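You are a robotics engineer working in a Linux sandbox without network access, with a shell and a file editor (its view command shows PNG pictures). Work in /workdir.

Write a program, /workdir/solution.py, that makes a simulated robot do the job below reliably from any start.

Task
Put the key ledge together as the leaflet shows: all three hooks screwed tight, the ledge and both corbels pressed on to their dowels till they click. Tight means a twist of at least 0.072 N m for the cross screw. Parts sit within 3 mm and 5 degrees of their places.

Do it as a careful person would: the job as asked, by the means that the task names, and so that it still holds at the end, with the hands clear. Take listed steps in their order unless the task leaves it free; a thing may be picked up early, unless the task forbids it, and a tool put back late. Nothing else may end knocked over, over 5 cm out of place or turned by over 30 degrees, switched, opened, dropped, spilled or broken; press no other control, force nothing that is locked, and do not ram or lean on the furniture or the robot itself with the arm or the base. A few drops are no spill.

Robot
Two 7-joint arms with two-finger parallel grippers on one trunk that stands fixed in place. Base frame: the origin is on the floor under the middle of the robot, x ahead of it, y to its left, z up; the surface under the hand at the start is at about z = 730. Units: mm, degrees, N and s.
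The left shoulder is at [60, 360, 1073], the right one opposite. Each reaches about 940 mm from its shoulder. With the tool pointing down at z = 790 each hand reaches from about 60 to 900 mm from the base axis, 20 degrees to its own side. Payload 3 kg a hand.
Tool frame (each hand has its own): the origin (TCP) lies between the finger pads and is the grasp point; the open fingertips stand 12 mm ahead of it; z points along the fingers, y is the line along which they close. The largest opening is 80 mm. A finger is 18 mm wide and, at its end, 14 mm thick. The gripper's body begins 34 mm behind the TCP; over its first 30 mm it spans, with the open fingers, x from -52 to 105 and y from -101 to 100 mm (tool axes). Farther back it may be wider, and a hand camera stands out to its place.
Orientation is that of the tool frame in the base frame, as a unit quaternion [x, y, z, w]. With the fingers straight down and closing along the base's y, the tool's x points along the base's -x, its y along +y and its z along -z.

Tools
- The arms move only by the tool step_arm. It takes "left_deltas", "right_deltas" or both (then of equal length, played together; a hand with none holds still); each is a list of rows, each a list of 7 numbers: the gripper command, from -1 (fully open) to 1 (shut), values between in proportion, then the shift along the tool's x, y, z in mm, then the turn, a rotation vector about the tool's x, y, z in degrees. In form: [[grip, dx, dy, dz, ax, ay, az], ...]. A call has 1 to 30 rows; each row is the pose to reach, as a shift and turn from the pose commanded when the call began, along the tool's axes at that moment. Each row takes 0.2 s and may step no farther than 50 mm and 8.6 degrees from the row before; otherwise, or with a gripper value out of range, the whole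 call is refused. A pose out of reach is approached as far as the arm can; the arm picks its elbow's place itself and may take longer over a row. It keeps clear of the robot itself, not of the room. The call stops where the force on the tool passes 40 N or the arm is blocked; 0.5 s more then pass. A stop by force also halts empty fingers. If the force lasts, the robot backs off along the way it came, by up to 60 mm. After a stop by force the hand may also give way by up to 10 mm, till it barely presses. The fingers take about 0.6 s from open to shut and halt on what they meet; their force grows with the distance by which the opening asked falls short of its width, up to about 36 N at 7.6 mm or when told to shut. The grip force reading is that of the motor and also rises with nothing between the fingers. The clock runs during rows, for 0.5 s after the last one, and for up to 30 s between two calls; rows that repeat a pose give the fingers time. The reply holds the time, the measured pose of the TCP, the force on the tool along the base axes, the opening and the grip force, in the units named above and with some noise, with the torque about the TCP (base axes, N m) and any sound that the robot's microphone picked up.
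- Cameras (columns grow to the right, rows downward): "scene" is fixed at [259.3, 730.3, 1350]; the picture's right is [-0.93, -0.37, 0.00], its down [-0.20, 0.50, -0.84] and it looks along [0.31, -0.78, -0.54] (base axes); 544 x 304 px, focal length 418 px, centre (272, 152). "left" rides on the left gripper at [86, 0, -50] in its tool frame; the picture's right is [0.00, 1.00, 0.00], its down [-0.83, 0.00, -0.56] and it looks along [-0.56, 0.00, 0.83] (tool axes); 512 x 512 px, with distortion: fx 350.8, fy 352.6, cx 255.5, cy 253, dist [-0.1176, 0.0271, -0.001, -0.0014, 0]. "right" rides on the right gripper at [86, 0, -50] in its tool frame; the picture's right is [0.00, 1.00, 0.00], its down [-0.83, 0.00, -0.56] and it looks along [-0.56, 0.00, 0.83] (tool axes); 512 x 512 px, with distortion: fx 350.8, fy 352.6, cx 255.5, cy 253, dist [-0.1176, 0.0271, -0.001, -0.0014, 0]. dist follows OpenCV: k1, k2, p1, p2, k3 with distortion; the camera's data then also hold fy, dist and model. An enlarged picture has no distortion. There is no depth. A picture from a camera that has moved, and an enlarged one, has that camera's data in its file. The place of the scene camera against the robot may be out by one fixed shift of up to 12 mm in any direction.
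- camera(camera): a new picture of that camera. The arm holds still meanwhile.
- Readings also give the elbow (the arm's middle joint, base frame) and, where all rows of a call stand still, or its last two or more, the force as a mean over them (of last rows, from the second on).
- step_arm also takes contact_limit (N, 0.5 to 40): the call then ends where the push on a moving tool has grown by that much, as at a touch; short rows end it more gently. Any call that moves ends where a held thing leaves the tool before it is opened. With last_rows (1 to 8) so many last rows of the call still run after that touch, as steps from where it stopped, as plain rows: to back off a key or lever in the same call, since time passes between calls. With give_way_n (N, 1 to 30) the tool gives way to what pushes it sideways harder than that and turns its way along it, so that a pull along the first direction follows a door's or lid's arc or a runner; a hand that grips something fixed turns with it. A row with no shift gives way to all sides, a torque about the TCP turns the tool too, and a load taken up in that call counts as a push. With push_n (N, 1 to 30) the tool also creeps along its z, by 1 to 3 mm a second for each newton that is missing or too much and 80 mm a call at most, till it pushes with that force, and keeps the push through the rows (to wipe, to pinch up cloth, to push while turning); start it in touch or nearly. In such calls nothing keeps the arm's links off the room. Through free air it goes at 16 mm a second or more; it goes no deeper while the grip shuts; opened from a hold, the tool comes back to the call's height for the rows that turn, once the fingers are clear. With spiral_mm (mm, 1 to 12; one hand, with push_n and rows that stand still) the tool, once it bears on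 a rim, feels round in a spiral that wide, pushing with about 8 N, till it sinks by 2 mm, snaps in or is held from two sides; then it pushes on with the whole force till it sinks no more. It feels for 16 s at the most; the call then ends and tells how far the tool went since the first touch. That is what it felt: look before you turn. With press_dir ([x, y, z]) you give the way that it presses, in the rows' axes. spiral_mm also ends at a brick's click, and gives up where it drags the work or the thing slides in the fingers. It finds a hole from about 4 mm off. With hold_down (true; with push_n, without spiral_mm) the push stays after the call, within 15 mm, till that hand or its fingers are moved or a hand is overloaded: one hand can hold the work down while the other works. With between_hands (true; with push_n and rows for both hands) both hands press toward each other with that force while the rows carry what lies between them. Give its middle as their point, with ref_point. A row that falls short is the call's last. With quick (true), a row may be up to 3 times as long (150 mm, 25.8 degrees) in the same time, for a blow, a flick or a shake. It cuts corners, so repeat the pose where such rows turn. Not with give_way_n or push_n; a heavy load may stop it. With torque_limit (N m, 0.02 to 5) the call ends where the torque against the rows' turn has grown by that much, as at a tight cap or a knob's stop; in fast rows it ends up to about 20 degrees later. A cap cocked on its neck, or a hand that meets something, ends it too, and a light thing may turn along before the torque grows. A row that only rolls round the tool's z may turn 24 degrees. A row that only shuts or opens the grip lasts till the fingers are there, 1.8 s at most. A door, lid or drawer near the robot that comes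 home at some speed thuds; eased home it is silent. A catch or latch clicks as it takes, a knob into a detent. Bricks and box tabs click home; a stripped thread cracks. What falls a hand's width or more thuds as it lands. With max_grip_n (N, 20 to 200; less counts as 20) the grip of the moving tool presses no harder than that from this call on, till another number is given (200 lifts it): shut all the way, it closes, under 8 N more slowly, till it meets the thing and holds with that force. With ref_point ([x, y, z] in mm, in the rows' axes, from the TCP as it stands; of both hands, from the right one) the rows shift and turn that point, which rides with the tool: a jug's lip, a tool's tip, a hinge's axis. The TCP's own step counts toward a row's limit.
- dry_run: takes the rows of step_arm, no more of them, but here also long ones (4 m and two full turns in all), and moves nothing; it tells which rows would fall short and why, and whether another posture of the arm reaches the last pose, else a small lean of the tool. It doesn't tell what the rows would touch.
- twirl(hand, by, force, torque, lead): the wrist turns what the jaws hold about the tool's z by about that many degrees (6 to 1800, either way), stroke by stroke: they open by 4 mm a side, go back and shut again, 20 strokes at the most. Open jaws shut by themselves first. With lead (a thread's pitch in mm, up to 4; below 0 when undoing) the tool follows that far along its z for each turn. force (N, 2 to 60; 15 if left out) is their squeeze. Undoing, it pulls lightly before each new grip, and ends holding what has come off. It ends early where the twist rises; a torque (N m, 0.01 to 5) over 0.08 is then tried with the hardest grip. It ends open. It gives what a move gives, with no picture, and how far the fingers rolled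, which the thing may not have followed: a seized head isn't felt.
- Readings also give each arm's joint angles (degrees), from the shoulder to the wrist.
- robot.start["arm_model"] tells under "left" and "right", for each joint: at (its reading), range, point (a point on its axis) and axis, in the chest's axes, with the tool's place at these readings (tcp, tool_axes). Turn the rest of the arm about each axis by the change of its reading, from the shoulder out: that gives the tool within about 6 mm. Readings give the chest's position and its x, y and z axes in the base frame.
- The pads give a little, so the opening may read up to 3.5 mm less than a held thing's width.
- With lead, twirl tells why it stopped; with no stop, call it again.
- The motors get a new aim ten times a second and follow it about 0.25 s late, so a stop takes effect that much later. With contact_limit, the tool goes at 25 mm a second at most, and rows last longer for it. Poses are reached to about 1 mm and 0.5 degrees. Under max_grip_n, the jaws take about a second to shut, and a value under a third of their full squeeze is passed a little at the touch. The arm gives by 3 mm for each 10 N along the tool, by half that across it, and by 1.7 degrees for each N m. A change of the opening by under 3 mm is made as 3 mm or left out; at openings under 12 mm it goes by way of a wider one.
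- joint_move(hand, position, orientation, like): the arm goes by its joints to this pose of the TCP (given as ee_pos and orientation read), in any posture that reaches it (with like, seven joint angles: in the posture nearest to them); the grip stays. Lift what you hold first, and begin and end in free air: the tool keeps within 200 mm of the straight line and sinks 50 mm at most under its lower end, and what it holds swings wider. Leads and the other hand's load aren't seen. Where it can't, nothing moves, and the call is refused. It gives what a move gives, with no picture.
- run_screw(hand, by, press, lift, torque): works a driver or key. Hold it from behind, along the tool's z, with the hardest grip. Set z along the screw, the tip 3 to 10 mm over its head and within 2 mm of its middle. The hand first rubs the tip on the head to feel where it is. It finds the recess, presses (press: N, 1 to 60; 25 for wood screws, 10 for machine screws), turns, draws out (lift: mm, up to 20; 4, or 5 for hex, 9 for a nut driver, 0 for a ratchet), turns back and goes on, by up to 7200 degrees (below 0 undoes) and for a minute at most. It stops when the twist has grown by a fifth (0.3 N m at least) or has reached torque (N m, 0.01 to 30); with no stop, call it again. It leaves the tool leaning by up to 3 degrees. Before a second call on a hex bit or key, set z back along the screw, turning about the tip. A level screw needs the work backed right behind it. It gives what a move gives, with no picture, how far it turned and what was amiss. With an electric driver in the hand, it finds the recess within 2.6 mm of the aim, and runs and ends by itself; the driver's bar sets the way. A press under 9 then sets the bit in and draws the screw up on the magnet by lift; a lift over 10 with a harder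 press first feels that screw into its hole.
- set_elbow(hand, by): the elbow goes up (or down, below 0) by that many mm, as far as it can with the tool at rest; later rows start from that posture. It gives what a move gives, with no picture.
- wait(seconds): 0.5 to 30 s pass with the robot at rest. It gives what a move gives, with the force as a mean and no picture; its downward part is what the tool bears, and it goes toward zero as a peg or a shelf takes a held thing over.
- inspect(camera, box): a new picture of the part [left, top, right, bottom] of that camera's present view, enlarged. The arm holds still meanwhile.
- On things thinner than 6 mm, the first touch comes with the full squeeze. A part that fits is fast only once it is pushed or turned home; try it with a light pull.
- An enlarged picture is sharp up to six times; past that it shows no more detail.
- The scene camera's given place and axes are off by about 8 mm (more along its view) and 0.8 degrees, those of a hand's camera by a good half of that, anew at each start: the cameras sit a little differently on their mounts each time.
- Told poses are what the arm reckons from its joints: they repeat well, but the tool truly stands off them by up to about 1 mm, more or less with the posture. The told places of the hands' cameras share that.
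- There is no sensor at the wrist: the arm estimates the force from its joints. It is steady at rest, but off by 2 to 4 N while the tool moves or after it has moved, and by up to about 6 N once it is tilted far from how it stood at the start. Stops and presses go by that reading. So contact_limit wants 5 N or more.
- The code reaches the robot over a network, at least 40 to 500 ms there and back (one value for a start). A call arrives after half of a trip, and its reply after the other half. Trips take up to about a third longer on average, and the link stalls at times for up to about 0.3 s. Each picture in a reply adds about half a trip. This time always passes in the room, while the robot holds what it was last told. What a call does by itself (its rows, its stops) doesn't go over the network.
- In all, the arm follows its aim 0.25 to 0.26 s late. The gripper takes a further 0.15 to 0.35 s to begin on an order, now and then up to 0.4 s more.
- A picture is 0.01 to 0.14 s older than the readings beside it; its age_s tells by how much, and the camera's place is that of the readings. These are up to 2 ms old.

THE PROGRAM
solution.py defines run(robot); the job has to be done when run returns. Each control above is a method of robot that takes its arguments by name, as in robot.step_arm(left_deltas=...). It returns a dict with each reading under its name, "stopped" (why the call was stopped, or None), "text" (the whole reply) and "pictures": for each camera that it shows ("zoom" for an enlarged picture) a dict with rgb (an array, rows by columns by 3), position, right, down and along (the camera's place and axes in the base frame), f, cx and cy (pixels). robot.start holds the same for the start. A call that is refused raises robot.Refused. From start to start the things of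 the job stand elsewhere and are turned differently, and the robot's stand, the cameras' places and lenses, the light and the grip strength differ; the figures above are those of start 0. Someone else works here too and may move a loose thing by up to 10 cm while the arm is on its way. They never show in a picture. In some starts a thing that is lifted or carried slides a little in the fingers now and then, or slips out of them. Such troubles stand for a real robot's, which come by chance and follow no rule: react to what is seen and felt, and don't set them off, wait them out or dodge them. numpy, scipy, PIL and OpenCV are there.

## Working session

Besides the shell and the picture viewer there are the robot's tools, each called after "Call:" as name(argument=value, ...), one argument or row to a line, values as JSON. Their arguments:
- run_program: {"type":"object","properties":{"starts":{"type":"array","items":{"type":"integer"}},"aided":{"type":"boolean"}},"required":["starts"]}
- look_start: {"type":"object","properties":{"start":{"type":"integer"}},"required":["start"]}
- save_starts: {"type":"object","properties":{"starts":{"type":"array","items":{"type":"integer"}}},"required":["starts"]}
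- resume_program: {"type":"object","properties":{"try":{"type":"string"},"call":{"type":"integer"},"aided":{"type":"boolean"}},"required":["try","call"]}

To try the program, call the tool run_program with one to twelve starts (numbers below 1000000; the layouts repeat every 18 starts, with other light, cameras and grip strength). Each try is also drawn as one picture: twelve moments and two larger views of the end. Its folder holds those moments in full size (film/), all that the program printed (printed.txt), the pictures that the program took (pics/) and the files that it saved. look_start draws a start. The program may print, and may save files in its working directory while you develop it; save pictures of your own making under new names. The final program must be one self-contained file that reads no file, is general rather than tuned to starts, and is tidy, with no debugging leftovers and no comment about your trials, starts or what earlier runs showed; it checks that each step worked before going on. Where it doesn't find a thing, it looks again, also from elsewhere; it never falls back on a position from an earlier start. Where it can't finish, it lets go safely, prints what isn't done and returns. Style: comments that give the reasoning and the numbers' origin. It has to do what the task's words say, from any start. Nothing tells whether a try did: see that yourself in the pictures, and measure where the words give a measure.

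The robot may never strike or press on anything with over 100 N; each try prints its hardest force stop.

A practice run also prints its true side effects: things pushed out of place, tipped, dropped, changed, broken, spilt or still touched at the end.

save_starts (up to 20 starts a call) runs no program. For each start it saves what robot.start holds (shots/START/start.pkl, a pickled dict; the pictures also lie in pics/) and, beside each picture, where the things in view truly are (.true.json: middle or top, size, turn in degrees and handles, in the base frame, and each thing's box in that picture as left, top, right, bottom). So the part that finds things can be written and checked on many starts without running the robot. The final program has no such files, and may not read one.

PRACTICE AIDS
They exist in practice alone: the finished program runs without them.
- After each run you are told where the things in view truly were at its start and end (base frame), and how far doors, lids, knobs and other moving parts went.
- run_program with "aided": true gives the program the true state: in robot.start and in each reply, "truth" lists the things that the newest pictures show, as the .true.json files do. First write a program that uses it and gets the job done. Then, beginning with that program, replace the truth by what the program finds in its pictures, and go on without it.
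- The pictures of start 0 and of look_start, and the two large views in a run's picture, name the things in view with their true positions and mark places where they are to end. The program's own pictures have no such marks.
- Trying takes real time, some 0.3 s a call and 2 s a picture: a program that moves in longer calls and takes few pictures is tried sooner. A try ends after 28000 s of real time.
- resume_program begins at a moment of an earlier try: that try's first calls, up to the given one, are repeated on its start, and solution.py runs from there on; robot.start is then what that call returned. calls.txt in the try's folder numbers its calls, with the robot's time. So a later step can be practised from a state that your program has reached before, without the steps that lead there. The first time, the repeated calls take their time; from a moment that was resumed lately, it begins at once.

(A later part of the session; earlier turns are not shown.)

```bash
cd /workdir && cat src/d_hand.py src/e_bench.py src/g_plan.py
```

```text
# ---------------------------------------------------------------------- hands

DOWN = np.diag([-1.0, 1, -1])  # fingers straight down, closing along the base's y
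ROW_MM, ROW_DEGREES, CALL_ROWS = 45, 8, 30
ARM_LENGTH = 719                    # shoulder to wrist, from the arm's model
ROLL_MIDDLE, ROLL_RANGE = -45, 164  # of the last joint, from the arm's model


class Trouble(Exception):
    """A step didn't go as planned."""


def upright(yaw, lean=0):
    """The tool pointing down, turned about the vertical; a lean above 0 swings its camera up."""
    return rot(Z, yaw) @ rot(Y, lean) @ DOWN


def lean_of(tools):
    return np.degrees(np.arccos(np.clip(-tools[..., 2, 2], -1, 1)))


def attitude(R):
    """A tool orientation as a swing (rotation vector) away from straight down, after a yaw."""
    swing = unit(np.cross(-Z, R[:3, 2])) * angle(-Z, R[:3, 2])
    return swing, heading(-nudge(np.r_[0, 0, 0, -swing])[:3, :3] @ R[:3, 0])


def told_camera(picture):
    axes = np.array([picture['right'], picture['down'], picture['along']], float).T
    return frame(picture['position'], Rotation.from_matrix(axes).as_matrix())


class Hand:
    """One arm with its gripper and camera."""

    def __init__(self, robot, name, readings):
        self.robot, self.name, self.readings = robot, name, readings
        self.side = 1 if name == 'left' else -1
        model = robot.start['arm_model'][name]
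        self.shoulder = np.add(robot.start['chest position'], model['point'][0])
        self.aim = self.pose  # the pose last commanded
        self.grip = -1.0
        self.load, self.hold, self.leg = None, None, None  # the part held, its pose in the tool frame, its plan
        self.clicks = 0       # heard during this hand's calls
        self.stuck = False    # its last move fell short
        self.easy_joints = model['at']
        self.told_mount = inv(self.pose) @ told_camera(robot.start['pictures'][name])
        self.mount = self.told_mount.copy()
        self.lens = self.view_of(robot.start['pictures'][name])

    def read(self, what):
        return np.array(self.readings[f'{self.name}_{what}'], float)

    @property
    def pose(self):
        return frame(self.read('ee_pos'), Rotation.from_quat(self.read('orientation')).as_matrix())

    @property
    def gap(self):
        return float(self.read('finger_gap'))

    @property
    def holding(self):
        """The pads give, so the opening may read up to 3.5 mm less than the pinch's width."""
        return self.load is not None and self.grip > 0 and -4.5 < self.gap - self.leg.width < 3.5

    @property
    def body(self):
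        return fingers_at(self.pose, self.gap) + [(PALM, self.pose)]

    @property
    def wound_up(self):
        """The arm picks its posture itself, and may drift toward the ends of its three rolling joints."""
        return np.abs(self.read('joint angles')[[0, 2, 4]]).max() > 100

    def call(self, control, **arguments):
        try:
            reply = getattr(self.robot, control)(**arguments)
        except self.robot.Refused as refusal:
            raise Trouble(f'{control} was refused ({refusal})') from refusal
        self.readings.update(reply)
        self.clicks += any(sound in (reply.get('heard') or '') for sound in ('snap', 'click'))
        return reply

    # ---- planning

    def wrist(self, tools):
        """For tool poses: the wrist's middle, its distance from the shoulder, and about what the last
        three joints read. The wrist is 207 mm behind the TCP and 88 mm beside the tool's axis, on
        the side of the elbow, which the arm keeps some 290 mm above the line to the shoulder."""
        axes = tools[..., :3, :3]
        back = tools[..., :3, 3] - 207 * axes[..., 2]
        direct = np.einsum('...ij,...i->...j', axes, self.shoulder - back)
        elbow = unit(0.65 * direct + 290 * axes[..., 2, :])
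        middle = back + 88 * np.einsum('...ij,...j->...i', axes, unit(elbow * (1, 1, 0)))
        stretch = np.hypot(np.hypot(direct[..., 0], direct[..., 1]) - 88, direct[..., 2])
        sideways = np.cross(elbow, direct)
        twist = np.degrees(np.arctan2(sideways[..., 2], np.cross(sideways, elbow)[..., 2]))
        return middle, stretch, twist, np.degrees(np.arccos(-elbow[..., 2])), wrap(self.side * heading(elbow) - ROLL_MIDDLE)

    def strain(self, tools):
        """How awkward tool poses are for the arm; infinite where it can't take them."""
        _, stretch, twist, bend, roll = self.wrist(tools)
        lean = lean_of(tools)
        over = lambda value, easy, most: np.where(value > most, np.inf, np.maximum(value - easy, 0) / (most - easy))
        return ((lean / 30) ** 2 + over(lean, 60, 75) + over(stretch, 685, ARM_LENGTH - 6) + over(-stretch, -260, -215)
                + 2 * over(np.abs(twist), 50, 82) + 2 * over(bend, 85, 110) + over(-bend, -25, -10)
                + 2 * over(np.abs(roll), 115, ROLL_RANGE - 14))

    def path(self, start, goal, step_mm=ROW_MM, step_degrees=ROW_DEGREES):
        """Poses on a straight line to goal; the yaw goes the way round that the last joint can."""
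        (swing0, yaw0), (swing1, yaw1) = attitude(start), attitude(goal)
        shift, tilt, turn = goal[:3, 3] - start[:3, 3], swing1 - swing0, wrap(yaw1 - yaw0)

        def poses(turn):
            n = np.ceil(max(np.linalg.norm(shift) / step_mm, (np.linalg.norm(tilt) + abs(turn)) / step_degrees, 1))
            return [nudge(np.r_[start[:3, 3] + t * shift, swing0 + t * tilt]) @ frame(R=upright(yaw0 + t * turn))
                    for t in np.arange(1, n + 1) / n]

        rolls = self.wrist(np.array([start] + poses(turn)))[-1]
        if np.abs(np.diff(rolls)).max() > 180 and abs(turn) > 25:
            turn -= 360 * np.sign(turn)
        return poses(turn)

    def rows(self, poses):
        steps = [inv(self.aim) @ pose for pose in poses]
        return [[self.grip] + step[:3, 3].tolist() + turn_vector(step).tolist() for step in steps]

    def can_reach(self, *goals):
        """Whether the arm can go from where it is through these poses."""
        poses = [self.aim]
        for goal in goals:
            poses += self.path(poses[-1], goal, 400, 45)
        try:
            text = self.robot.dry_run(**{self.name + '_deltas': self.rows(poses[1:])})['text']
        except self.robot.Refused:
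            return False
        return 'fall short' not in text

    # ---- moving

    def play(self, poses, **options):
        """Plays the poses as rows; ends at the first call that stops or falls short."""
        for i in range(0, len(poses), CALL_ROWS):
            batch = poses[i:i + CALL_ROWS]
            reply = self.call('step_arm', **{self.name + '_deltas': self.rows(batch)}, **options)
            self.stuck = 'out of reach' in reply['text']
            if 'left the tool' in (reply['stopped'] or ''):
                self.aim = self.pose
                raise Trouble(f'the {self.name} hand has lost its load')
            if reply['stopped'] or self.stuck or 'push_n' in options or 'give_way_n' in options:
                self.aim = self.pose
                break
            self.aim = batch[-1]
        return reply

    def rebase(self):
        """In free air the arm stands within 1 mm and 0.5 degrees of its aim; if it
        doesn't, the aim was changed by a stop or a push and is taken from the readings."""
        if (np.linalg.norm(self.aim[:3, 3] - self.pose[:3, 3]) > 1.0
                or turn_between(self.aim, self.pose) > 0.5):
            self.aim = self.pose

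    def move(self, *goals, step=ROW_MM, turn=ROW_DEGREES, settle=2):
        """Goes through the goals in free air. Repeated last rows let the arm come to rest."""
        poses = [self.aim]
        for goal in goals:
            poses += self.path(poses[-1], goal, step, turn) + [goal]
        reply = self.play(poses[1:] + poses[-1:] * (settle - 1))
        if reply['stopped'] or self.stuck:
            raise Trouble(f"the {self.name} arm didn't get there ({reply['stopped'] or 'out of reach'})")
        self.rebase()

    def swing_to(self, goal):
        """Goes to a pose by the joints, into the posture nearest to the one that the arm had at the start."""
        self.call('joint_move', hand=self.name, position=goal[:3, 3].tolist(), like=list(self.easy_joints),
                  orientation=Rotation.from_matrix(goal[:3, :3]).as_quat().tolist())
        self.aim = self.pose

    def trim(self, goal, within=0.35, tries=6):
        """The joints stick and then jump by up to a millimetre; small corrections
        are repeated till the hand happens to stand over its goal."""
        for _ in range(tries):
            miss = (goal[:3, 3] - self.pose[:3, 3]) * (1, 1, 0)
            if np.linalg.norm(miss) < within:
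                break
            self.play([shifted(self.aim, 0.7 * miss)] * 3)

    def touch(self, way, limit, step=2):
        """Goes along a vector (base frame) till it meets something; tells whether it did."""
        n = int(np.ceil(np.linalg.norm(way) / step))
        poses = [shifted(self.aim, way * k / n) for k in range(1, n + 1)]
        return bool(self.play(poses, contact_limit=limit)['stopped'])

    def open(self, gap=80):
        grip = float(np.clip(1 - gap / 40, -1, 1))
        if grip != self.grip:
            self.grip = grip
            self.play([self.aim] * 2)

    def shut(self):
        self.grip = 1.0
        self.play([self.aim] * 5)
        return self.gap

    # ---- looking

    def view_of(self, picture):
        # The camera's axes are told to four places and the tool's to three.
        R = told_camera(picture)[:3, :3] @ self.told_mount[:3, :3].T
        return View(picture, frame(self.read('ee_pos'), R), self.mount, self.gap)

    def picture(self):
        return self.view_of(self.call('camera', camera=self.name)['pictures'][self.name])

    def zoom(self, points, margin=8):
        """An enlarged picture of the points (base frame), with a margin in mm."""
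        local = apply(inv(self.pose @ self.mount), points)
        pixels = self.lens.pixels(local)
        low, high = pixels.min(axis=0), pixels.max(axis=0)
        half = (high - low).max() / 2 + margin * self.lens.focal[0] / max(local[:, 2].mean(), 20)
        half = np.clip(half, self.lens.size.min() / 12, self.lens.size.min() / 2)  # sharp up to six times
        middle = np.clip((low + high) / 2, half, self.lens.size - half)
        box = [int(round(v)) for v in np.r_[middle - half, middle + half]]
        return self.view_of(self.call('inspect', camera=self.name, box=box)['pictures']['zoom'])

    def viewpoints(self, target, distance, yaw, lean):
        """Tool poses that have the camera look at target from that distance, the best first.
        The yaw wished for counts from the way that the arm points, positive to its inner side."""
        ahead = heading(target - self.shoulder)
        offers = []
        for turn, tip in product(range(-90, 91, 15), (-15, 0, 15, 30)):
            R = upright(ahead + self.side * (turn - yaw), lean + tip)
            camera = frame(R=R) @ self.mount
            tool = frame(target - distance * camera[:3, 2] - camera[:3, 3], R)
            offers.append((self.strain(tool) + (turn / 25) ** 2 + (tip / 15) ** 2, tool))
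        return [tool for cost, tool in sorted(offers, key=lambda offer: offer[0]) if cost < np.inf]


# ---------------------------------------------------------------------- bench

class Relief:
    """The height of the highest solid over each square millimetre of the table."""

    CORNER, SIZE = np.array([200, -750]), np.array([1000, 1500])

    def __init__(self, table, flat, holes, tall):
        self.grown = {0: np.full(self.SIZE, table, np.float32)}
        self.pile(flat)
        for floor in holes:
            cv2.circle(self.grown[0], self.cells(floor)[::-1].tolist(), 5, float(floor[2]), -1)
        self.pile(tall)

    def pile(self, solids):
        heights = self.grown[0]
        for shape, pose in solids:
            for corners, planes in zip(shape.pieces, shape.planes):
                cells = self.cells(apply(pose, corners))
                (i0, j0), (i1, j1) = cells.min(axis=0), cells.max(axis=0) + 1
                x, y = np.mgrid[i0:i1, j0:j1] + self.CORNER[:, None, None]
                top, bottom = np.full(x.shape, np.inf), np.full(x.shape, -np.inf)
                for normal, offset in zip(planes[:, :3] @ pose[:3, :3].T, planes[:, 3]):
                    level = ((normal @ pose[:3, 3] - offset - x * normal[0] - y * normal[1])
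                             / np.copysign(max(abs(normal[2]), 1e-6), normal[2]))
                    top, bottom = ((top, np.maximum(bottom, level)) if np.signbit(normal[2])
                                   else (np.minimum(top, level), bottom))
                heights[i0:i1, j0:j1] = np.maximum(heights[i0:i1, j0:j1], np.where(top >= bottom, top, 0))

    def cells(self, points):
        return np.clip(np.rint(points[..., :2] - self.CORNER), 0, self.SIZE - 1).astype(int)

    def height(self, points, beside=0):
        """Of the highest solid within that many mm beside each point."""
        if beside not in self.grown:
            self.grown[beside] = cv2.dilate(self.grown[0], disc(beside))
        cells = self.cells(points)
        return self.grown[beside][cells[..., 0], cells[..., 1]]

    def room(self, points, beside=0):
        """How far a set of points could sink."""
        return (points[..., 2] - self.height(points, beside)).min(axis=-1)

    def settle(self, shape, pose):
        return shifted(pose, -Z * self.room(apply(pose, shape.skin)))


class Part:
    """A thing that the robot can move. It lies at a pose, rides in a hand or sits on the back board."""

    def __init__(self, kind, pose=None):
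        self.kind, self.shape = kind, kind.shape
        self.pose = pose    # where it was last seen
        self.lost = pose is None
        self.seat = None    # its pose on the back board


class Bench:
    """What is known of the things on the table."""

    def __init__(self, mat, board):
        self.mat, self.board = mat, board
        self.leaflet = None
        self.parts = []
        self.reliefs = {}

    def place_of(self, part):
        return part.pose if part.seat is None else self.board @ part.seat

    def flat(self):
        return [(MAT, self.mat), (BOARD, self.board)]

    def tall(self, *without):
        return [(part.shape, self.place_of(part)) for part in self.parts if not part.lost and part not in without]

    def solids(self, *without):
        return self.flat() + self.tall(*without) + [(LEAFLET, self.leaflet)]

    def relief_of(self, tall):
        key = np.round([pose for _, pose in self.flat() + tall], 3).tobytes()
        if key not in self.reliefs:
            holes = np.vstack([apply(self.mat, STRIP_HOLES), apply(self.board, SCREW_HOLES)])
            self.reliefs = {key: Relief(self.mat[2, 3] - MAT_HEIGHT, self.flat(), holes, tall)}
        return self.reliefs[key]

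    def ground(self):
        return self.relief_of([])

    def relief(self, *without):
        return self.relief_of(self.tall(*without) + [(LEAFLET, self.leaflet), (WALLS, self.mat)])

    def free_spots(self, part):
        """Up to three level places in front of the back board with room for the part and the fingers."""
        relief = self.relief(part)
        radius = part.shape.size / 2 + 4
        around = grid(radius + 40, 4)
        distance = np.linalg.norm(around, axis=1)
        spots = apply(self.mat, [(x, y, 0) for x in (-105, -120, -215, -290) for y in range(-225, 226, 15)])
        heights = relief.height(spots[:, None] + around, 1) - relief.height(spots)[:, None]
        level = np.abs(heights[:, distance < (radius if part.kind is not SCREWS else 6)]).max(axis=1) < 1
        level &= relief.height(spots) < self.mat[2, 3] + 10
        room = np.where(heights > 1, distance, radius + 40).min(axis=1) + 2 * (relief.height(spots) - self.mat[2, 3])
        chosen = []
        for n in np.argsort(0.1 * np.abs(spots[:, 1]) - room):
            if level[n] and len(chosen) < 3 and all(np.linalg.norm(spots[n] - other) > 70 for other in chosen):
                chosen.append(spots[n])
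        return chosen


# ------------------------------------------------------------------- planning

SPARE = 6       # mm between each open finger and the part
RELAY_COST = 5  # of setting a part down and taking it anew, in the units of Hand.strain
# Where on the pad (tool x and z) a pinch may lie, and how much less that is liked than its middle.
PAD_SPOTS = ((0, 2, 0), (0, 5, 0.3), (0, 8, 0.8), (-6, 9, 2.5), (6, 9, 2.5))
PALM_POINTS = PALM.skin[(PALM.skin[:, 2] > -110) | (np.arange(len(PALM.skin)) % 4 == 0)]
WRIST_BALL = 62 * unit([p for p in product((-1, 0, 1), repeat=3) if any(p)])

Grasps = namedtuple('Grasps', 'tools widths costs')
Leg = namedtuple('Leg', 'hand grasp width source target last')


@cache
def grasps_of(kind):
    """The tool poses (in the part's frame) from which the hand can pinch a kind of part."""
    skin = kind.shape.skin[::1 + len(kind.shape.skin) // 500]
    found = []
    for pinch, flip, turn, (aside, depth, cost) in product(
            kind.pinches, (0,) if kind.turned else (0, 180), range(0, 360, 5 if kind.turned else 10), PAD_SPOTS):
        R = swing(Y, np.array(pinch.axis, float)) @ rot(Y, turn) @ rot(Z, flip)
        tool = frame(pinch.point - R @ (aside, 0, depth), R)
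        local = apply(inv(tool), skin)
        if (all(shape.distance(local - pose[:3, 3]).min() > 0 for shape, pose in fingers_at(frame(), pinch.width + 2))
                and PALM.distance(local).min() > 3):
            found.append((tool, pinch.width, pinch.cost + cost))
    return Grasps(*map(np.array, zip(*found)))


def finger_points(*gaps):
    return np.vstack([apply(pose, shape.skin) for gap in gaps for shape, pose in fingers_at(frame(), gap)])


def crowding(tools, width, relief):
    """How near to other things the hand comes at these poses; infinite where it would touch them."""
    fingers = apply_each(tools, finger_points(width, width + 2 * SPARE))
    cost = np.where(relief.room(fingers, 1) > 0.5, 0.0, np.inf)
    free = cost == 0
    fingers, palm = fingers[free], apply_each(tools[free], PALM_POINTS)
    cost[free] = (np.where(relief.room(palm, 4) > 2, 0, np.inf) + np.clip(2 - relief.room(palm, 9) / 6, 0, 2)
                  + 2 * (relief.room(fingers, 4) < 0.5) + np.clip(1 - relief.room(fingers, 1) / 2.5, 0, 1))
    return cost


def twins(kind, pose):
    """The poses in which a part is the same to the hand as in this one."""
    if not kind.turned:
        return [pose]
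    standing = abs(pose[2, 2]) > 0.8
    level = spun(pose, Y if standing else np.cross(pose[:3, 2], Z))
    return [level @ frame(R=rot(Z, turn)) for turn in range(0, 360, 15 if standing else 180)]


class Station:
    """A place of a part, with what each grasp costs each hand there and the best of its poses for that."""

    def __init__(self, kind, poses, hands, relief, fuss=lambda tools: 0):
        grasps = grasps_of(kind)
        self.poses = np.array(poses)
        tools = self.poses[:, None] @ grasps.tools
        costs = np.full((len(hands),) + tools.shape[:2], np.inf)
        down = tools[..., 2, 2] < 0
        costs[:, down] = [hand.strain(tools[down]) + fuss(tools[down]) for hand in hands]
        for width in set(grasps.widths):
            chosen = (costs.min(axis=0) < np.inf) & (grasps.widths == width)
            costs[:, chosen] += crowding(tools[chosen], width, relief)
        for cost, hand in zip(costs, hands):
            wrists = hand.wrist(tools[cost < np.inf])[0]
            cost[cost < np.inf] += np.where(relief.room(wrists[:, None] + WRIST_BALL, 9) > 10, 0, np.inf)
        self.costs, self.choice = costs.min(axis=1), costs.argmin(axis=1)

    def pose(self, h, g):
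        return self.poses[self.choice[h, g]]


def relays(kind, spots, hands, relief):
    """Stations at which a part can be set down to take it anew, in any of its steady rests."""
    for spot, rest in product(spots, kind.rests[:{HOOKS: 4, CORBELS: 4, SCREWS: 2}.get(kind, 1)]):
        for yaw in [0] if kind.turned and abs(rest[2]) == 1 else range(0, 360, 30):
            R = resting(rest, yaw)
            pose = relief.settle(kind.shape, frame(spot - R @ kind.shape.middle, R))
            # Where the fingers meet the ground first, a broad part may drop the last 3 mm.
            yield Station(kind, twins(kind, pose if kind.turned else shifted(pose, 3 * Z)), hands, relief)


def legs(kind, start, goal, hands, stops):
    """First legs of the ways from start to goal, the best first. stops() gives the
    relays, which are worked out only if there is no easy direct way."""
    grasps = grasps_of(kind)
    stations, onward = [goal], goal.costs[None]
    if (start.costs + grasps.costs + goal.costs).min() > RELAY_COST + 3:
        stations += stops()
        costs = np.array([station.costs for station in stations])
        rest = np.r_[0, np.full(len(stations) - 1, np.inf)]  # of the way on from each station
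        for _ in range(3):
            best = (costs + rest[:, None, None]).min(axis=0)
            rest[1:] = RELAY_COST + (costs[1:] + grasps.costs + best).min(axis=(1, 2))
        onward = costs + rest[:, None, None]
    totals = start.costs + grasps.costs + onward.min(axis=0)
    for h, g in zip(*np.unravel_index(np.argsort(totals, axis=None), totals.shape)):
        if totals[h, g] == np.inf:
            return
        station = stations[onward[:, h, g].argmin()]
        DEBUG('leg', totals[h, g], start.costs[h, g], grasps.costs[g], station.costs[h, g])
        yield Leg(hands[h], grasps.tools[g], grasps.widths[g], start.pose(h, g), station.pose(h, g), station is goal)
```

Call:
run_program(
  starts=[18,22,23,24,25,26,28,30,31,32,34,35],
  aided=true,
)

```text
start 18: the program ran to its end; ended at 2291 s after 923 calls; force stops 0; side effects: none; picture: runs/024_start18/film.png
truly, at the start (base frame, mm): key hook middle [478.0, 96.0, 757.0], turned -98.0 degrees; key hook middle [504.0, 221.0, 758.0], turned 64.0 degrees; key hook middle [499.0, 48.0, 758.0], turned 105.0 degrees; cross screw middle [594.0, 254.0, 749.0], turned -179.0 degrees; ledge middle [765.0, -33.0, 772.0], turned -90.0 degrees; cross screw middle [554.0, -62.0, 749.0], turned 174.0 degrees; corbel middle [701.0, 232.0, 765.0], turned -90.0 degrees; corbel middle [743.0, 293.0, 765.0], turned -65.0 degrees; cross screwdriver middle [640.0, -323.0, 753.0], turned 0.0 degrees; back board middle [645.0, -33.0, 753.0], turned -90.0 degrees; blue work board middle [640.0, -33.0, 741.0], turned -90.0 degrees; leaflet middle [927.0, -114.0, 863.0], turned -92.0 degrees
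truly, at the end (base frame, mm): key hook middle [620.0, -35.0, 774.0], turned -89.0 degrees; key hook middle [619.0, 60.0, 774.0], turned -89.0 degrees; key hook middle [621.0, -129.0, 774.0], turned -90.0 degrees; cross screw middle [632.0, 61.0, 751.0], turned 21.0 degrees; ledge middle [696.0, -34.0, 791.0], turned -90.0 degrees; cross screw middle [633.0, -34.0, 751.0], turned -178.0 degrees; corbel middle [658.0, -206.0, 784.0], turned -90.0 degrees; corbel middle [656.0, 138.0, 784.0], turned -89.0 degrees; cross screw middle [634.0, -129.0, 751.0], turned -34.0 degrees; cross screwdriver middle [642.0, -322.0, 753.0], turned 0.0 degrees
Trouble: the left hand has lost its load.
Trouble: the hook isn't down in its pocket.
Trouble: the hook isn't down in its pocket.
Trouble: the right arm didn't get there (stopped in row 16 (right hand): the arm was blocked (forearm on something outside); the commanded pose is now the measured one).
Trouble: the left hand has lost its load.
Trouble: the right hand has lost its load.
Trouble: the left hand has lost its load.
Trouble: the left hand has lost its load.
The key ledge is put together.

start 22: the program ran to its end; ended at 600 s after 339 calls; force stops 0; side effects: kl driver is still touched; picture: runs/024_start22/film.png
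truly, at the start (base frame, mm): key hook middle [558.0, 346.0, 758.0], turned 32.0 degrees; key hook middle [525.0, 142.0, 758.0], turned -93.0 degrees; key hook middle [539.0, 21.0, 758.0], turned -107.0 degrees; cross screw middle [497.0, -45.0, 749.0], turned -51.0 degrees; ledge middle [765.0, 17.0, 772.0], turned -90.0 degrees; cross screw middle [525.0, -58.0, 749.0], turned -90.0 degrees; corbel middle [651.0, 337.0, 765.0], turned 68.0 degrees; corbel middle [496.0, 238.0, 765.0], turned -67.0 degrees; cross screwdriver middle [640.0, -273.0, 753.0], turned 0.0 degrees; back board middle [645.0, 17.0, 753.0], turned -90.0 degrees; blue work board middle [640.0, 17.0, 741.0], turned -90.0 degrees; leaflet middle [922.0, -20.0, 863.0], turned -91.0 degrees
truly, at the end (base frame, mm): key hook middle [620.0, 112.0, 774.0], turned -89.0 degrees; key hook middle [620.0, 17.0, 774.0], turned -90.0 degrees; key hook middle [620.0, -78.0, 774.0], turned -90.0 degrees; ledge middle [765.0, 17.0, 772.0], turned -90.0 degrees; cross screw middle [633.0, 17.0, 756.0], turned 108.0 degrees; corbel middle [651.0, 337.0, 765.0], turned 68.0 degrees; corbel middle [496.0, 238.0, 765.0], turned -67.0 degrees; cross screw middle [633.0, -78.0, 756.0], turned -9.0 degrees; cross screwdriver middle [359.0, -365.0, 1013.0], turned -173.0 degrees
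Trouble: the right arm didn't get there (stopped in row 13 (right hand): the arm was blocked (forearm on something outside); the commanded pose is now the measured one).
Trouble: the right arm didn't get there (stopped in row 13 (right hand): the arm was blocked (forearm on something outside); the commanded pose is now the measured one).
Trouble: the right arm didn't get there (stopped in row 21 (right hand): the arm was blocked (forearm on something outside); the commanded pose is now the measured one).
Trouble: the right arm didn't get there (stopped in row 5 (right hand): the arm was blocked (forearm on something outside); the commanded pose is now the measured one).
Trouble: the right arm didn't get there (stopped in row 5 (right hand): the arm was blocked (forearm on something outside); the commanded pose is now the measured one).
Trouble: the right arm didn't get there (stopped in row 4 (right hand): the arm was blocked (forearm on something outside); the commanded pose is now the measured one).
Trouble: the right arm didn't get there (stopped in row 4 (right hand): the arm was blocked (forearm on something outside); the commanded pose is now the measured one).
Trouble: the right arm didn't get there (stopped in row 4 (right hand): the arm was blocked; the commanded pose is now the measured one).
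Not done: tighten 3 screw(s); put the screwdriver back; press 2 corbel(s) on; press the ledge on.

start 23: the program ran to its end; ended at 1814 s after 637 calls; force stops 0; side effects: none; picture: runs/024_start23/film.png
truly, at the start (base frame, mm): key hook middle [657.0, 282.0, 750.0], turned -53.0 degrees; key hook middle [525.0, 42.0, 758.0], turned -93.0 degrees; key hook middle [478.0, -54.0, 758.0], turned 60.0 degrees; cross screw middle [551.0, 227.0, 749.0], turned 128.0 degrees; ledge middle [765.0, -83.0, 772.0], turned -90.0 degrees; cross screw middle [532.0, -52.0, 749.0], turned 36.0 degrees; corbel middle [750.0, 262.0, 765.0], turned -8.0 degrees; corbel middle [665.0, 233.0, 765.0], turned 86.0 degrees; cross screw middle [490.0, -175.0, 749.0], turned -53.0 degrees; back board middle [645.0, -83.0, 753.0], turned -90.0 degrees; blue work board middle [640.0, -83.0, 741.0], turned -90.0 degrees; cross screwdriver middle [640.0, -373.0, 753.0], turned 0.0 degrees; leaflet middle [924.0, -68.0, 863.0], turned -91.0 degrees
truly, at the end (base frame, mm): key hook middle [619.0, 13.0, 774.0], turned -89.0 degrees; key hook middle [620.0, -82.0, 774.0], turned -90.0 degrees; key hook middle [620.0, -177.0, 774.0], turned -89.0 degrees; cross screw middle [632.0, 13.0, 751.0], turned -60.0 degrees; ledge middle [696.0, -82.0, 791.0], turned -90.0 degrees; cross screw middle [633.0, -82.0, 751.0], turned -92.0 degrees; corbel middle [655.0, 90.0, 784.0], turned -90.0 degrees; corbel middle [658.0, -254.0, 785.0], turned -91.0 degrees; cross screw middle [633.0, -177.0, 751.0], turned -12.0 degrees; cross screwdriver middle [641.0, -371.0, 753.0], turned -1.0 degrees
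Trouble: the left hand has lost its load.
Not done: no click was heard from a corbel.

start 24: the program ran to its end; ended at 750 s after 422 calls; force stops 0; side effects: none; picture: runs/024_start24/film.png
truly, at the start (base frame, mm): key hook middle [481.0, -53.0, 758.0], turned 98.0 degrees; key hook middle [769.0, 145.0, 758.0], turned 129.0 degrees; key hook middle [481.0, -200.0, 758.0], turned 108.0 degrees; cross screw middle [496.0, 100.0, 749.0], turned 40.0 degrees; ledge middle [765.0, -133.0, 772.0], turned -90.0 degrees; cross screw middle [510.0, -307.0, 749.0], turned -97.0 degrees; corbel middle [618.0, 155.0, 765.0], turned -104.0 degrees; corbel middle [705.0, 236.0, 740.0], turned -64.0 degrees; cross screw middle [523.0, -117.0, 749.0], turned 70.0 degrees; cross screwdriver middle [640.0, -423.0, 753.0], turned 0.0 degrees; back board middle [645.0, -133.0, 753.0], turned -90.0 degrees; blue work board middle [640.0, -133.0, 741.0], turned -90.0 degrees; leaflet middle [929.0, -175.0, 863.0], turned -88.0 degrees
truly, at the end (base frame, mm): key hook middle [620.0, -133.0, 774.0], turned -90.0 degrees; key hook middle [620.0, -38.0, 774.0], turned -90.0 degrees; key hook middle [620.0, -228.0, 774.0], turned -90.0 degrees; cross screw middle [561.0, 30.0, 741.0], turned 56.0 degrees; ledge middle [765.0, -133.0, 772.0], turned -90.0 degrees; cross screw middle [633.0, -228.0, 756.0], turned 38.0 degrees; corbel middle [618.0, 155.0, 765.0], turned -104.0 degrees; corbel middle [705.0, 236.0, 740.0], turned -64.0 degrees; cross screw middle [633.0, -133.0, 756.0], turned 164.0 degrees; cross screwdriver middle [640.0, -423.0, 753.0], turned 0.0 degrees
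Trouble: no grasp is free for the hook.
Trouble: the right hand has lost its load.
Trouble: the left hand has lost its load.
Trouble: no grasp is free for the screw.
Trouble: no grasp is free for the screw.
Trouble: no grasp is free for the screw.
Trouble: no grasp is free for the screw.
Trouble: no grasp is free for the screw.
Trouble: no grasp is free for the screw.
Trouble: no grasp is free for the screw.
Trouble: no grasp is free for the screw.
Trouble: no grasp is free for the screw.
Not done: put 1 screw(s) in; tighten 3 screw(s); press 2 corbel(s) on; press the ledge on.

start 25: the program ran to its end; ended at 805 s after 481 calls; force stops 0; side effects: none; picture: runs/024_start25/film.png
truly, at the start (base frame, mm): key hook middle [515.0, 109.0, 758.0], turned 163.0 degrees; key hook middle [559.0, 175.0, 758.0], turned -124.0 degrees; key hook middle [684.0, 238.0, 750.0], turned 47.0 degrees; cross screw middle [520.0, -123.0, 749.0], turned 89.0 degrees; ledge middle [765.0, -133.0, 772.0], turned -90.0 degrees; cross screw middle [490.0, -145.0, 749.0], turned 60.0 degrees; corbel middle [785.0, 143.0, 765.0], turned 79.0 degrees; corbel middle [755.0, 205.0, 765.0], turned 128.0 degrees; cross screw middle [476.0, -285.0, 741.0], turned -123.0 degrees; cross screwdriver middle [640.0, -423.0, 753.0], turned 0.0 degrees; back board middle [645.0, -133.0, 753.0], turned -90.0 degrees; blue work board middle [640.0, -133.0, 741.0], turned -90.0 degrees; leaflet middle [919.0, -114.0, 863.0], turned -87.0 degrees
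truly, at the end (base frame, mm): key hook middle [619.0, -227.0, 774.0], turned -90.0 degrees; key hook middle [619.0, -133.0, 774.0], turned -90.0 degrees; key hook middle [619.0, -38.0, 774.0], turned -90.0 degrees; cross screw middle [632.0, -38.0, 756.0], turned 149.0 degrees; ledge middle [765.0, -133.0, 772.0], turned -90.0 degrees; cross screw middle [632.0, -133.0, 756.0], turned 162.0 degrees; corbel middle [785.0, 143.0, 765.0], turned 79.0 degrees; corbel middle [755.0, 205.0, 765.0], turned 128.0 degrees; cross screw middle [632.0, -228.0, 756.0], turned 117.0 degrees
Trouble: the left arm didn't get there (out of reach).
Trouble: no grasp is free for the screwdriver.
Trouble: the left hand has lost its load.
Trouble: the screwdriver isn't where it was.
Trouble: the left hand has lost its load.
Trouble: the left hand has lost its load.
Trouble: no grasp is free for the screwdriver.
Trouble: no grasp is free for the screwdriver.
Trouble: no grasp is free for the screwdriver.
Not done: tighten 3 screw(s); put the screwdriver back; press 2 corbel(s) on; press the ledge on.

start 26: the program ran to its end; ended at 1219 s after 584 calls; force stops 0; side effects: none; picture: runs/024_start26/film.png
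truly, at the start (base frame, mm): key hook middle [507.0, 94.0, 758.0], turned 54.0 degrees; key hook middle [554.0, -77.0, 758.0], turned 171.0 degrees; key hook middle [488.0, 24.0, 758.0], turned 146.0 degrees; ledge middle [765.0, -33.0, 772.0], turned -90.0 degrees; corbel middle [836.0, 213.0, 740.0], turned 142.0 degrees; corbel middle [694.0, 284.0, 765.0], turned 108.0 degrees; cross screwdriver middle [640.0, -323.0, 753.0], turned 0.0 degrees; back board middle [645.0, -33.0, 753.0], turned -90.0 degrees; blue work board middle [640.0, -33.0, 741.0], turned -90.0 degrees; leaflet middle [919.0, -61.0, 863.0], turned -93.0 degrees
truly, at the end (base frame, mm): key hook middle [633.0, 71.0, 774.0], turned -92.0 degrees; key hook middle [627.0, -119.0, 774.0], turned -92.0 degrees; key hook middle [631.0, -23.0, 774.0], turned -92.0 degrees; cross screw middle [643.0, -24.0, 754.0], turned -47.0 degrees; ledge middle [765.0, -33.0, 772.0], turned -90.0 degrees; cross screw middle [646.0, 71.0, 751.0], turned -88.0 degrees; cross screw middle [640.0, -119.0, 756.0], turned 143.0 degrees
Trouble: no grasp is free for the hook.
Trouble: the left hand has lost its load.
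Trouble: the right arm didn't get there (stopped in row 6 (right hand): the arm was blocked (forearm on something outside); the commanded pose is now the measured one).
Trouble: the right arm didn't get there (stopped in row 4 (right hand): the arm was blocked; the commanded pose is now the measured one).
Trouble: the left hand has lost its load.
Trouble: the screwdriver doesn't sit in the hand as it should.
Trouble: the right arm didn't get there (stopped in row 5 (right hand): the arm was blocked (forearm on something outside); the commanded pose is now the measured one).
Trouble: the right arm didn't get there (stopped in row 5 (right hand): the arm was blocked; the commanded pose is now the measured one).
Trouble: the right arm didn't get there (stopped in row 4 (right hand): the arm was blocked; the commanded pose is now the measured one).
Not done: tighten 2 screw(s); put the screwdriver back; press 2 corbel(s) on; press the ledge on.

start 28: the program ran to its end; ended at 1595 s after 628 calls; force stops 0; side effects: none; picture: runs/024_start28/film.png
truly, at the start (base frame, mm): key hook middle [500.0, 45.0, 758.0], turned -30.0 degrees; key hook middle [525.0, -8.0, 758.0], turned -93.0 degrees; key hook middle [502.0, 118.0, 758.0], turned 70.0 degrees; cross screw middle [482.0, -5.0, 741.0], turned 18.0 degrees; ledge middle [765.0, -133.0, 772.0], turned -90.0 degrees; cross screw middle [473.0, -152.0, 733.0], turned -64.0 degrees; corbel middle [552.0, 187.0, 765.0], turned 36.0 degrees; corbel middle [776.0, 131.0, 765.0], turned -36.0 degrees; cross screw middle [478.0, -37.0, 741.0], turned -50.0 degrees; back board middle [645.0, -133.0, 753.0], turned -90.0 degrees; blue work board middle [640.0, -133.0, 741.0], turned -90.0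 degrees; cross screwdriver middle [640.0, -423.0, 753.0], turned 0.0 degrees; leaflet middle [926.0, -76.0, 863.0], turned -87.0 degrees
truly, at the end (base frame, mm): key hook middle [619.0, -133.0, 774.0], turned -90.0 degrees; key hook middle [619.0, -229.0, 774.0], turned -90.0 degrees; key hook middle [619.0, -38.0, 774.0], turned -90.0 degrees; cross screw middle [632.0, -38.0, 751.0], turned 58.0 degrees; ledge middle [695.0, -134.0, 791.0], turned -90.0 degrees; cross screw middle [632.0, -228.0, 751.0], turned -169.0 degrees; corbel middle [657.0, 38.0, 784.0], turned -90.0 degrees; corbel middle [655.0, -306.0, 784.0], turned -90.0 degrees; cross screw middle [632.0, -133.0, 751.0], turned 121.0 degrees; cross screwdriver middle [639.0, -423.0, 753.0], turned 0.0 degrees
Trouble: no grasp is free for the hook.
The key ledge is put together.

start 30: the program ran to its end; ended at 1815 s after 673 calls; force stops 0; side effects: none; picture: runs/024_start30/film.png
truly, at the start (base frame, mm): key hook middle [497.0, 18.0, 758.0], turned 86.0 degrees; key hook middle [513.0, 106.0, 758.0], turned -165.0 degrees; key hook middle [770.0, 162.0, 758.0], turned 5.0 degrees; ledge middle [765.0, -133.0, 772.0], turned -90.0 degrees; cross screw middle [525.0, -73.0, 749.0], turned -73.0 degrees; corbel middle [671.0, 191.0, 765.0], turned -62.0 degrees; corbel middle [582.0, 174.0, 765.0], turned -32.0 degrees; cross screw middle [524.0, -104.0, 749.0], turned 137.0 degrees; back board middle [645.0, -133.0, 753.0], turned -90.0 degrees; cross screwdriver middle [640.0, -423.0, 753.0], turned 0.0 degrees; blue work board middle [640.0, -133.0, 741.0], turned -90.0 degrees; leaflet middle [919.0, -113.0, 863.0], turned -87.0 degrees
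truly, at the end (base frame, mm): key hook middle [617.0, -228.0, 774.0], turned -89.0 degrees; key hook middle [616.0, -133.0, 774.0], turned -89.0 degrees; key hook middle [614.0, -38.0, 774.0], turned -89.0 degrees; cross screw middle [627.0, -39.0, 751.0], turned -149.0 degrees; ledge middle [692.0, -133.0, 791.0], turned -89.0 degrees; cross screw middle [629.0, -134.0, 751.0], turned -4.0 degrees; corbel middle [650.0, 39.0, 784.0], turned -89.0 degrees; corbel middle [656.0, -305.0, 784.0], turned -89.0 degrees; cross screw middle [630.0, -229.0, 751.0], turned -78.0 degrees; cross screwdriver middle [640.0, -425.0, 753.0], turned -1.0 degrees
Trouble: no grasp is free for the hook.
Trouble: no grasp is free for the hook.
Trouble: the right hand has lost its load.
Trouble: the right hand has lost its load.
Trouble: the right hand has lost its load.
The key ledge is put together.

start 31: the program ran to its end; ended at 2983 s after 865 calls; force stops 0; side effects: none; picture: runs/024_start31/film.png
truly, at the start (base frame, mm): key hook middle [516.0, 216.0, 758.0], turned -99.0 degrees; key hook middle [525.0, 92.0, 758.0], turned -93.0 degrees; key hook middle [525.0, 32.0, 758.0], turned -88.0 degrees; ledge middle [765.0, -33.0, 772.0], turned -90.0 degrees; cross screw middle [503.0, -197.0, 749.0], turned 25.0 degrees; corbel middle [707.0, 342.0, 740.0], turned -15.0 degrees; corbel middle [606.0, 306.0, 765.0], turned 169.0 degrees; cross screwdriver middle [640.0, -323.0, 753.0], turned 0.0 degrees; back board middle [645.0, -33.0, 753.0], turned -90.0 degrees; blue work board middle [640.0, -33.0, 741.0], turned -90.0 degrees; leaflet middle [923.0, -51.0, 863.0], turned -93.0 degrees
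truly, at the end (base frame, mm): key hook middle [621.0, 60.0, 774.0], turned -90.0 degrees; key hook middle [622.0, -35.0, 774.0], turned -90.0 degrees; key hook middle [621.0, -130.0, 774.0], turned -90.0 degrees; cross screw middle [634.0, 60.0, 751.0], turned -79.0 degrees; ledge middle [697.0, -35.0, 791.0], turned -90.0 degrees; cross screw middle [634.0, -130.0, 751.0], turned -128.0 degrees; corbel middle [658.0, 137.0, 784.0], turned -90.0 degrees; corbel middle [658.0, -207.0, 784.0], turned -90.0 degrees; cross screw middle [634.0, -35.0, 751.0], turned 29.0 degrees; cross screwdriver middle [639.0, -320.0, 753.0], turned -1.0 degrees
Trouble: the hook isn't down in its pocket.
Trouble: the screw doesn't get tight.
The key ledge is put together.

start 32: the program ran to its end; ended at 313 s after 189 calls; force stops 0; side effects: none; picture: runs/024_start32/film.png
truly, at the start (base frame, mm): key hook middle [531.0, 44.0, 758.0], turned -79.0 degrees; key hook middle [603.0, 316.0, 758.0], turned -50.0 degrees; key hook middle [491.0, 193.0, 738.0], turned -15.0 degrees; cross screw middle [601.0, 42.0, 749.0], turned -73.0 degrees; ledge middle [815.0, 17.0, 772.0], turned -90.0 degrees; cross screw middle [560.0, 185.0, 749.0], turned 75.0 degrees; corbel middle [700.0, 346.0, 765.0], turned 113.0 degrees; corbel middle [778.0, 351.0, 765.0], turned -48.0 degrees; cross screw middle [525.0, -173.0, 741.0], turned -100.0 degrees; cross screwdriver middle [690.0, -273.0, 753.0], turned 0.0 degrees; back board middle [695.0, 17.0, 753.0], turned -90.0 degrees; blue work board middle [690.0, 17.0, 741.0], turned -90.0 degrees
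truly, at the end (base frame, mm): key hook middle [531.0, 44.0, 758.0], turned -79.0 degrees; key hook middle [603.0, 316.0, 758.0], turned -50.0 degrees; key hook middle [406.0, -74.0, 750.0], turned 30.0 degrees; cross screw middle [601.0, 42.0, 749.0], turned -73.0 degrees; ledge middle [815.0, 17.0, 772.0], turned -90.0 degrees; cross screw middle [560.0, 185.0, 749.0], turned 75.0 degrees; corbel middle [700.0, 346.0, 765.0], turned 113.0 degrees; corbel middle [778.0, 351.0, 765.0], turned -48.0 degrees; cross screw middle [525.0, -173.0, 741.0], turned -100.0 degrees; cross screwdriver middle [690.0, -273.0, 753.0], turned 0.0 degrees; back board middle [695.0, 17.0, 753.0], turned -90.0 degrees; blue work board middle [690.0, 17.0, 741.0], turned -90.0 degrees
Trouble: no grasp is free for the hook.
Trouble: the right arm didn't get there (stopped in row 16 (right hand): the arm was blocked (forearm on something outside); the commanded pose is now the measured one).
Trouble: the right arm didn't get there (stopped in row 7 (right hand): the arm was blocked (forearm on something outside); the commanded pose is now the measured one).
Trouble: the right arm didn't get there (stopped in row 8 (right hand): the arm was blocked (forearm on something outside); the commanded pose is now the measured one).
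Trouble: the right arm didn't get there (stopped in row 8 (right hand): the arm was blocked (forearm on something outside); the commanded pose is now the measured one).
Trouble: the right arm didn't get there (stopped in row 11 (right hand): the arm was blocked (forearm on something outside); the commanded pose is now the measured one).
Trouble: the right arm didn't get there (stopped in row 11 (right hand): the arm was blocked (forearm on something outside); the commanded pose is now the measured one).
Trouble: the right arm didn't get there (stopped in row 11 (right hand): the arm was blocked (forearm on something outside); the commanded pose is now the measured one).
Not done: set 3 hook(s) into the pockets; put 3 screw(s) in; tighten 3 screw(s); press 2 corbel(s) on; press the ledge on.

start 34: the program ran to its end; ended at 1854 s after 645 calls; force stops 0; side effects: none; picture: runs/024_start34/film.png
truly, at the start (base frame, mm): key hook middle [474.0, -120.0, 756.0], turned 143.0 degrees; key hook middle [748.0, 289.0, 750.0], turned -73.0 degrees; key hook middle [490.0, -284.0, 758.0], turned 124.0 degrees; cross screw middle [480.0, -180.0, 741.0], turned -178.0 degrees; ledge middle [765.0, -83.0, 772.0], turned -90.0 degrees; cross screw middle [500.0, -245.0, 749.0], turned -170.0 degrees; corbel middle [701.0, 222.0, 765.0], turned -74.0 degrees; corbel middle [527.0, 236.0, 765.0], turned -47.0 degrees; cross screw middle [524.0, -57.0, 749.0], turned -138.0 degrees; cross screwdriver middle [640.0, -373.0, 753.0], turned 0.0 degrees; back board middle [645.0, -83.0, 753.0], turned -90.0 degrees; blue work board middle [640.0, -83.0, 741.0], turned -90.0 degrees
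truly, at the end (base frame, mm): key hook middle [619.0, -85.0, 774.0], turned -89.0 degrees; key hook middle [618.0, 10.0, 774.0], turned -89.0 degrees; key hook middle [620.0, -179.0, 774.0], turned -90.0 degrees; cross screw middle [632.0, -84.0, 751.0], turned -19.0 degrees; ledge middle [695.0, -84.0, 791.0], turned -90.0 degrees; cross screw middle [633.0, -179.0, 751.0], turned -101.0 degrees; corbel middle [658.0, -256.0, 784.0], turned -90.0 degrees; corbel middle [655.0, 88.0, 784.0], turned -89.0 degrees; cross screw middle [632.0, 11.0, 751.0], turned -56.0 degrees; cross screwdriver middle [641.0, -370.0, 753.0], turned -1.0 degrees
Trouble: the hook isn't down in its pocket.
The key ledge is put together.

start 35: the program ran to its end; ended at 1735 s after 698 calls; force stops 0; side effects: none; picture: runs/024_start35/film.png
truly, at the start (base frame, mm): key hook middle [494.0, 123.0, 738.0], turned 176.0 degrees; key hook middle [594.0, 69.0, 758.0], turned 87.0 degrees; key hook middle [820.0, 275.0, 758.0], turned -23.0 degrees; cross screw middle [536.0, -165.0, 749.0], turned -1.0 degrees; ledge middle [815.0, 17.0, 772.0], turned -90.0 degrees; cross screw middle [538.0, -64.0, 749.0], turned -11.0 degrees; corbel middle [686.0, 328.0, 765.0], turned -89.0 degrees; corbel middle [539.0, 283.0, 765.0], turned 142.0 degrees; cross screw middle [612.0, -1.0, 749.0], turned -43.0 degrees; cross screwdriver middle [690.0, -273.0, 753.0], turned 0.0 degrees; back board middle [695.0, 17.0, 753.0], turned -90.0 degrees; blue work board middle [690.0, 17.0, 741.0], turned -90.0 degrees; leaflet middle [988.0, -17.0, 863.0], turned -90.0 degrees
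truly, at the end (base frame, mm): key hook middle [668.0, 18.0, 774.0], turned -89.0 degrees; key hook middle [670.0, -77.0, 774.0], turned -89.0 degrees; key hook middle [666.0, 113.0, 774.0], turned -90.0 degrees; cross screw middle [682.0, -77.0, 751.0], turned 136.0 degrees; ledge middle [744.0, 19.0, 791.0], turned -89.0 degrees; cross screw middle [681.0, 18.0, 751.0], turned -137.0 degrees; corbel middle [702.0, 190.0, 784.0], turned -89.0 degrees; corbel middle [708.0, -154.0, 784.0], turned -89.0 degrees; cross screwdriver middle [691.0, -271.0, 753.0], turned -1.0 degrees
Trouble: the left hand has lost its load.
Trouble: the right arm didn't get there (stopped in row 5 (right hand): the arm was blocked; the commanded pose is now the measured one).
Trouble: the left hand has lost its load.
The key ledge is put together.
```

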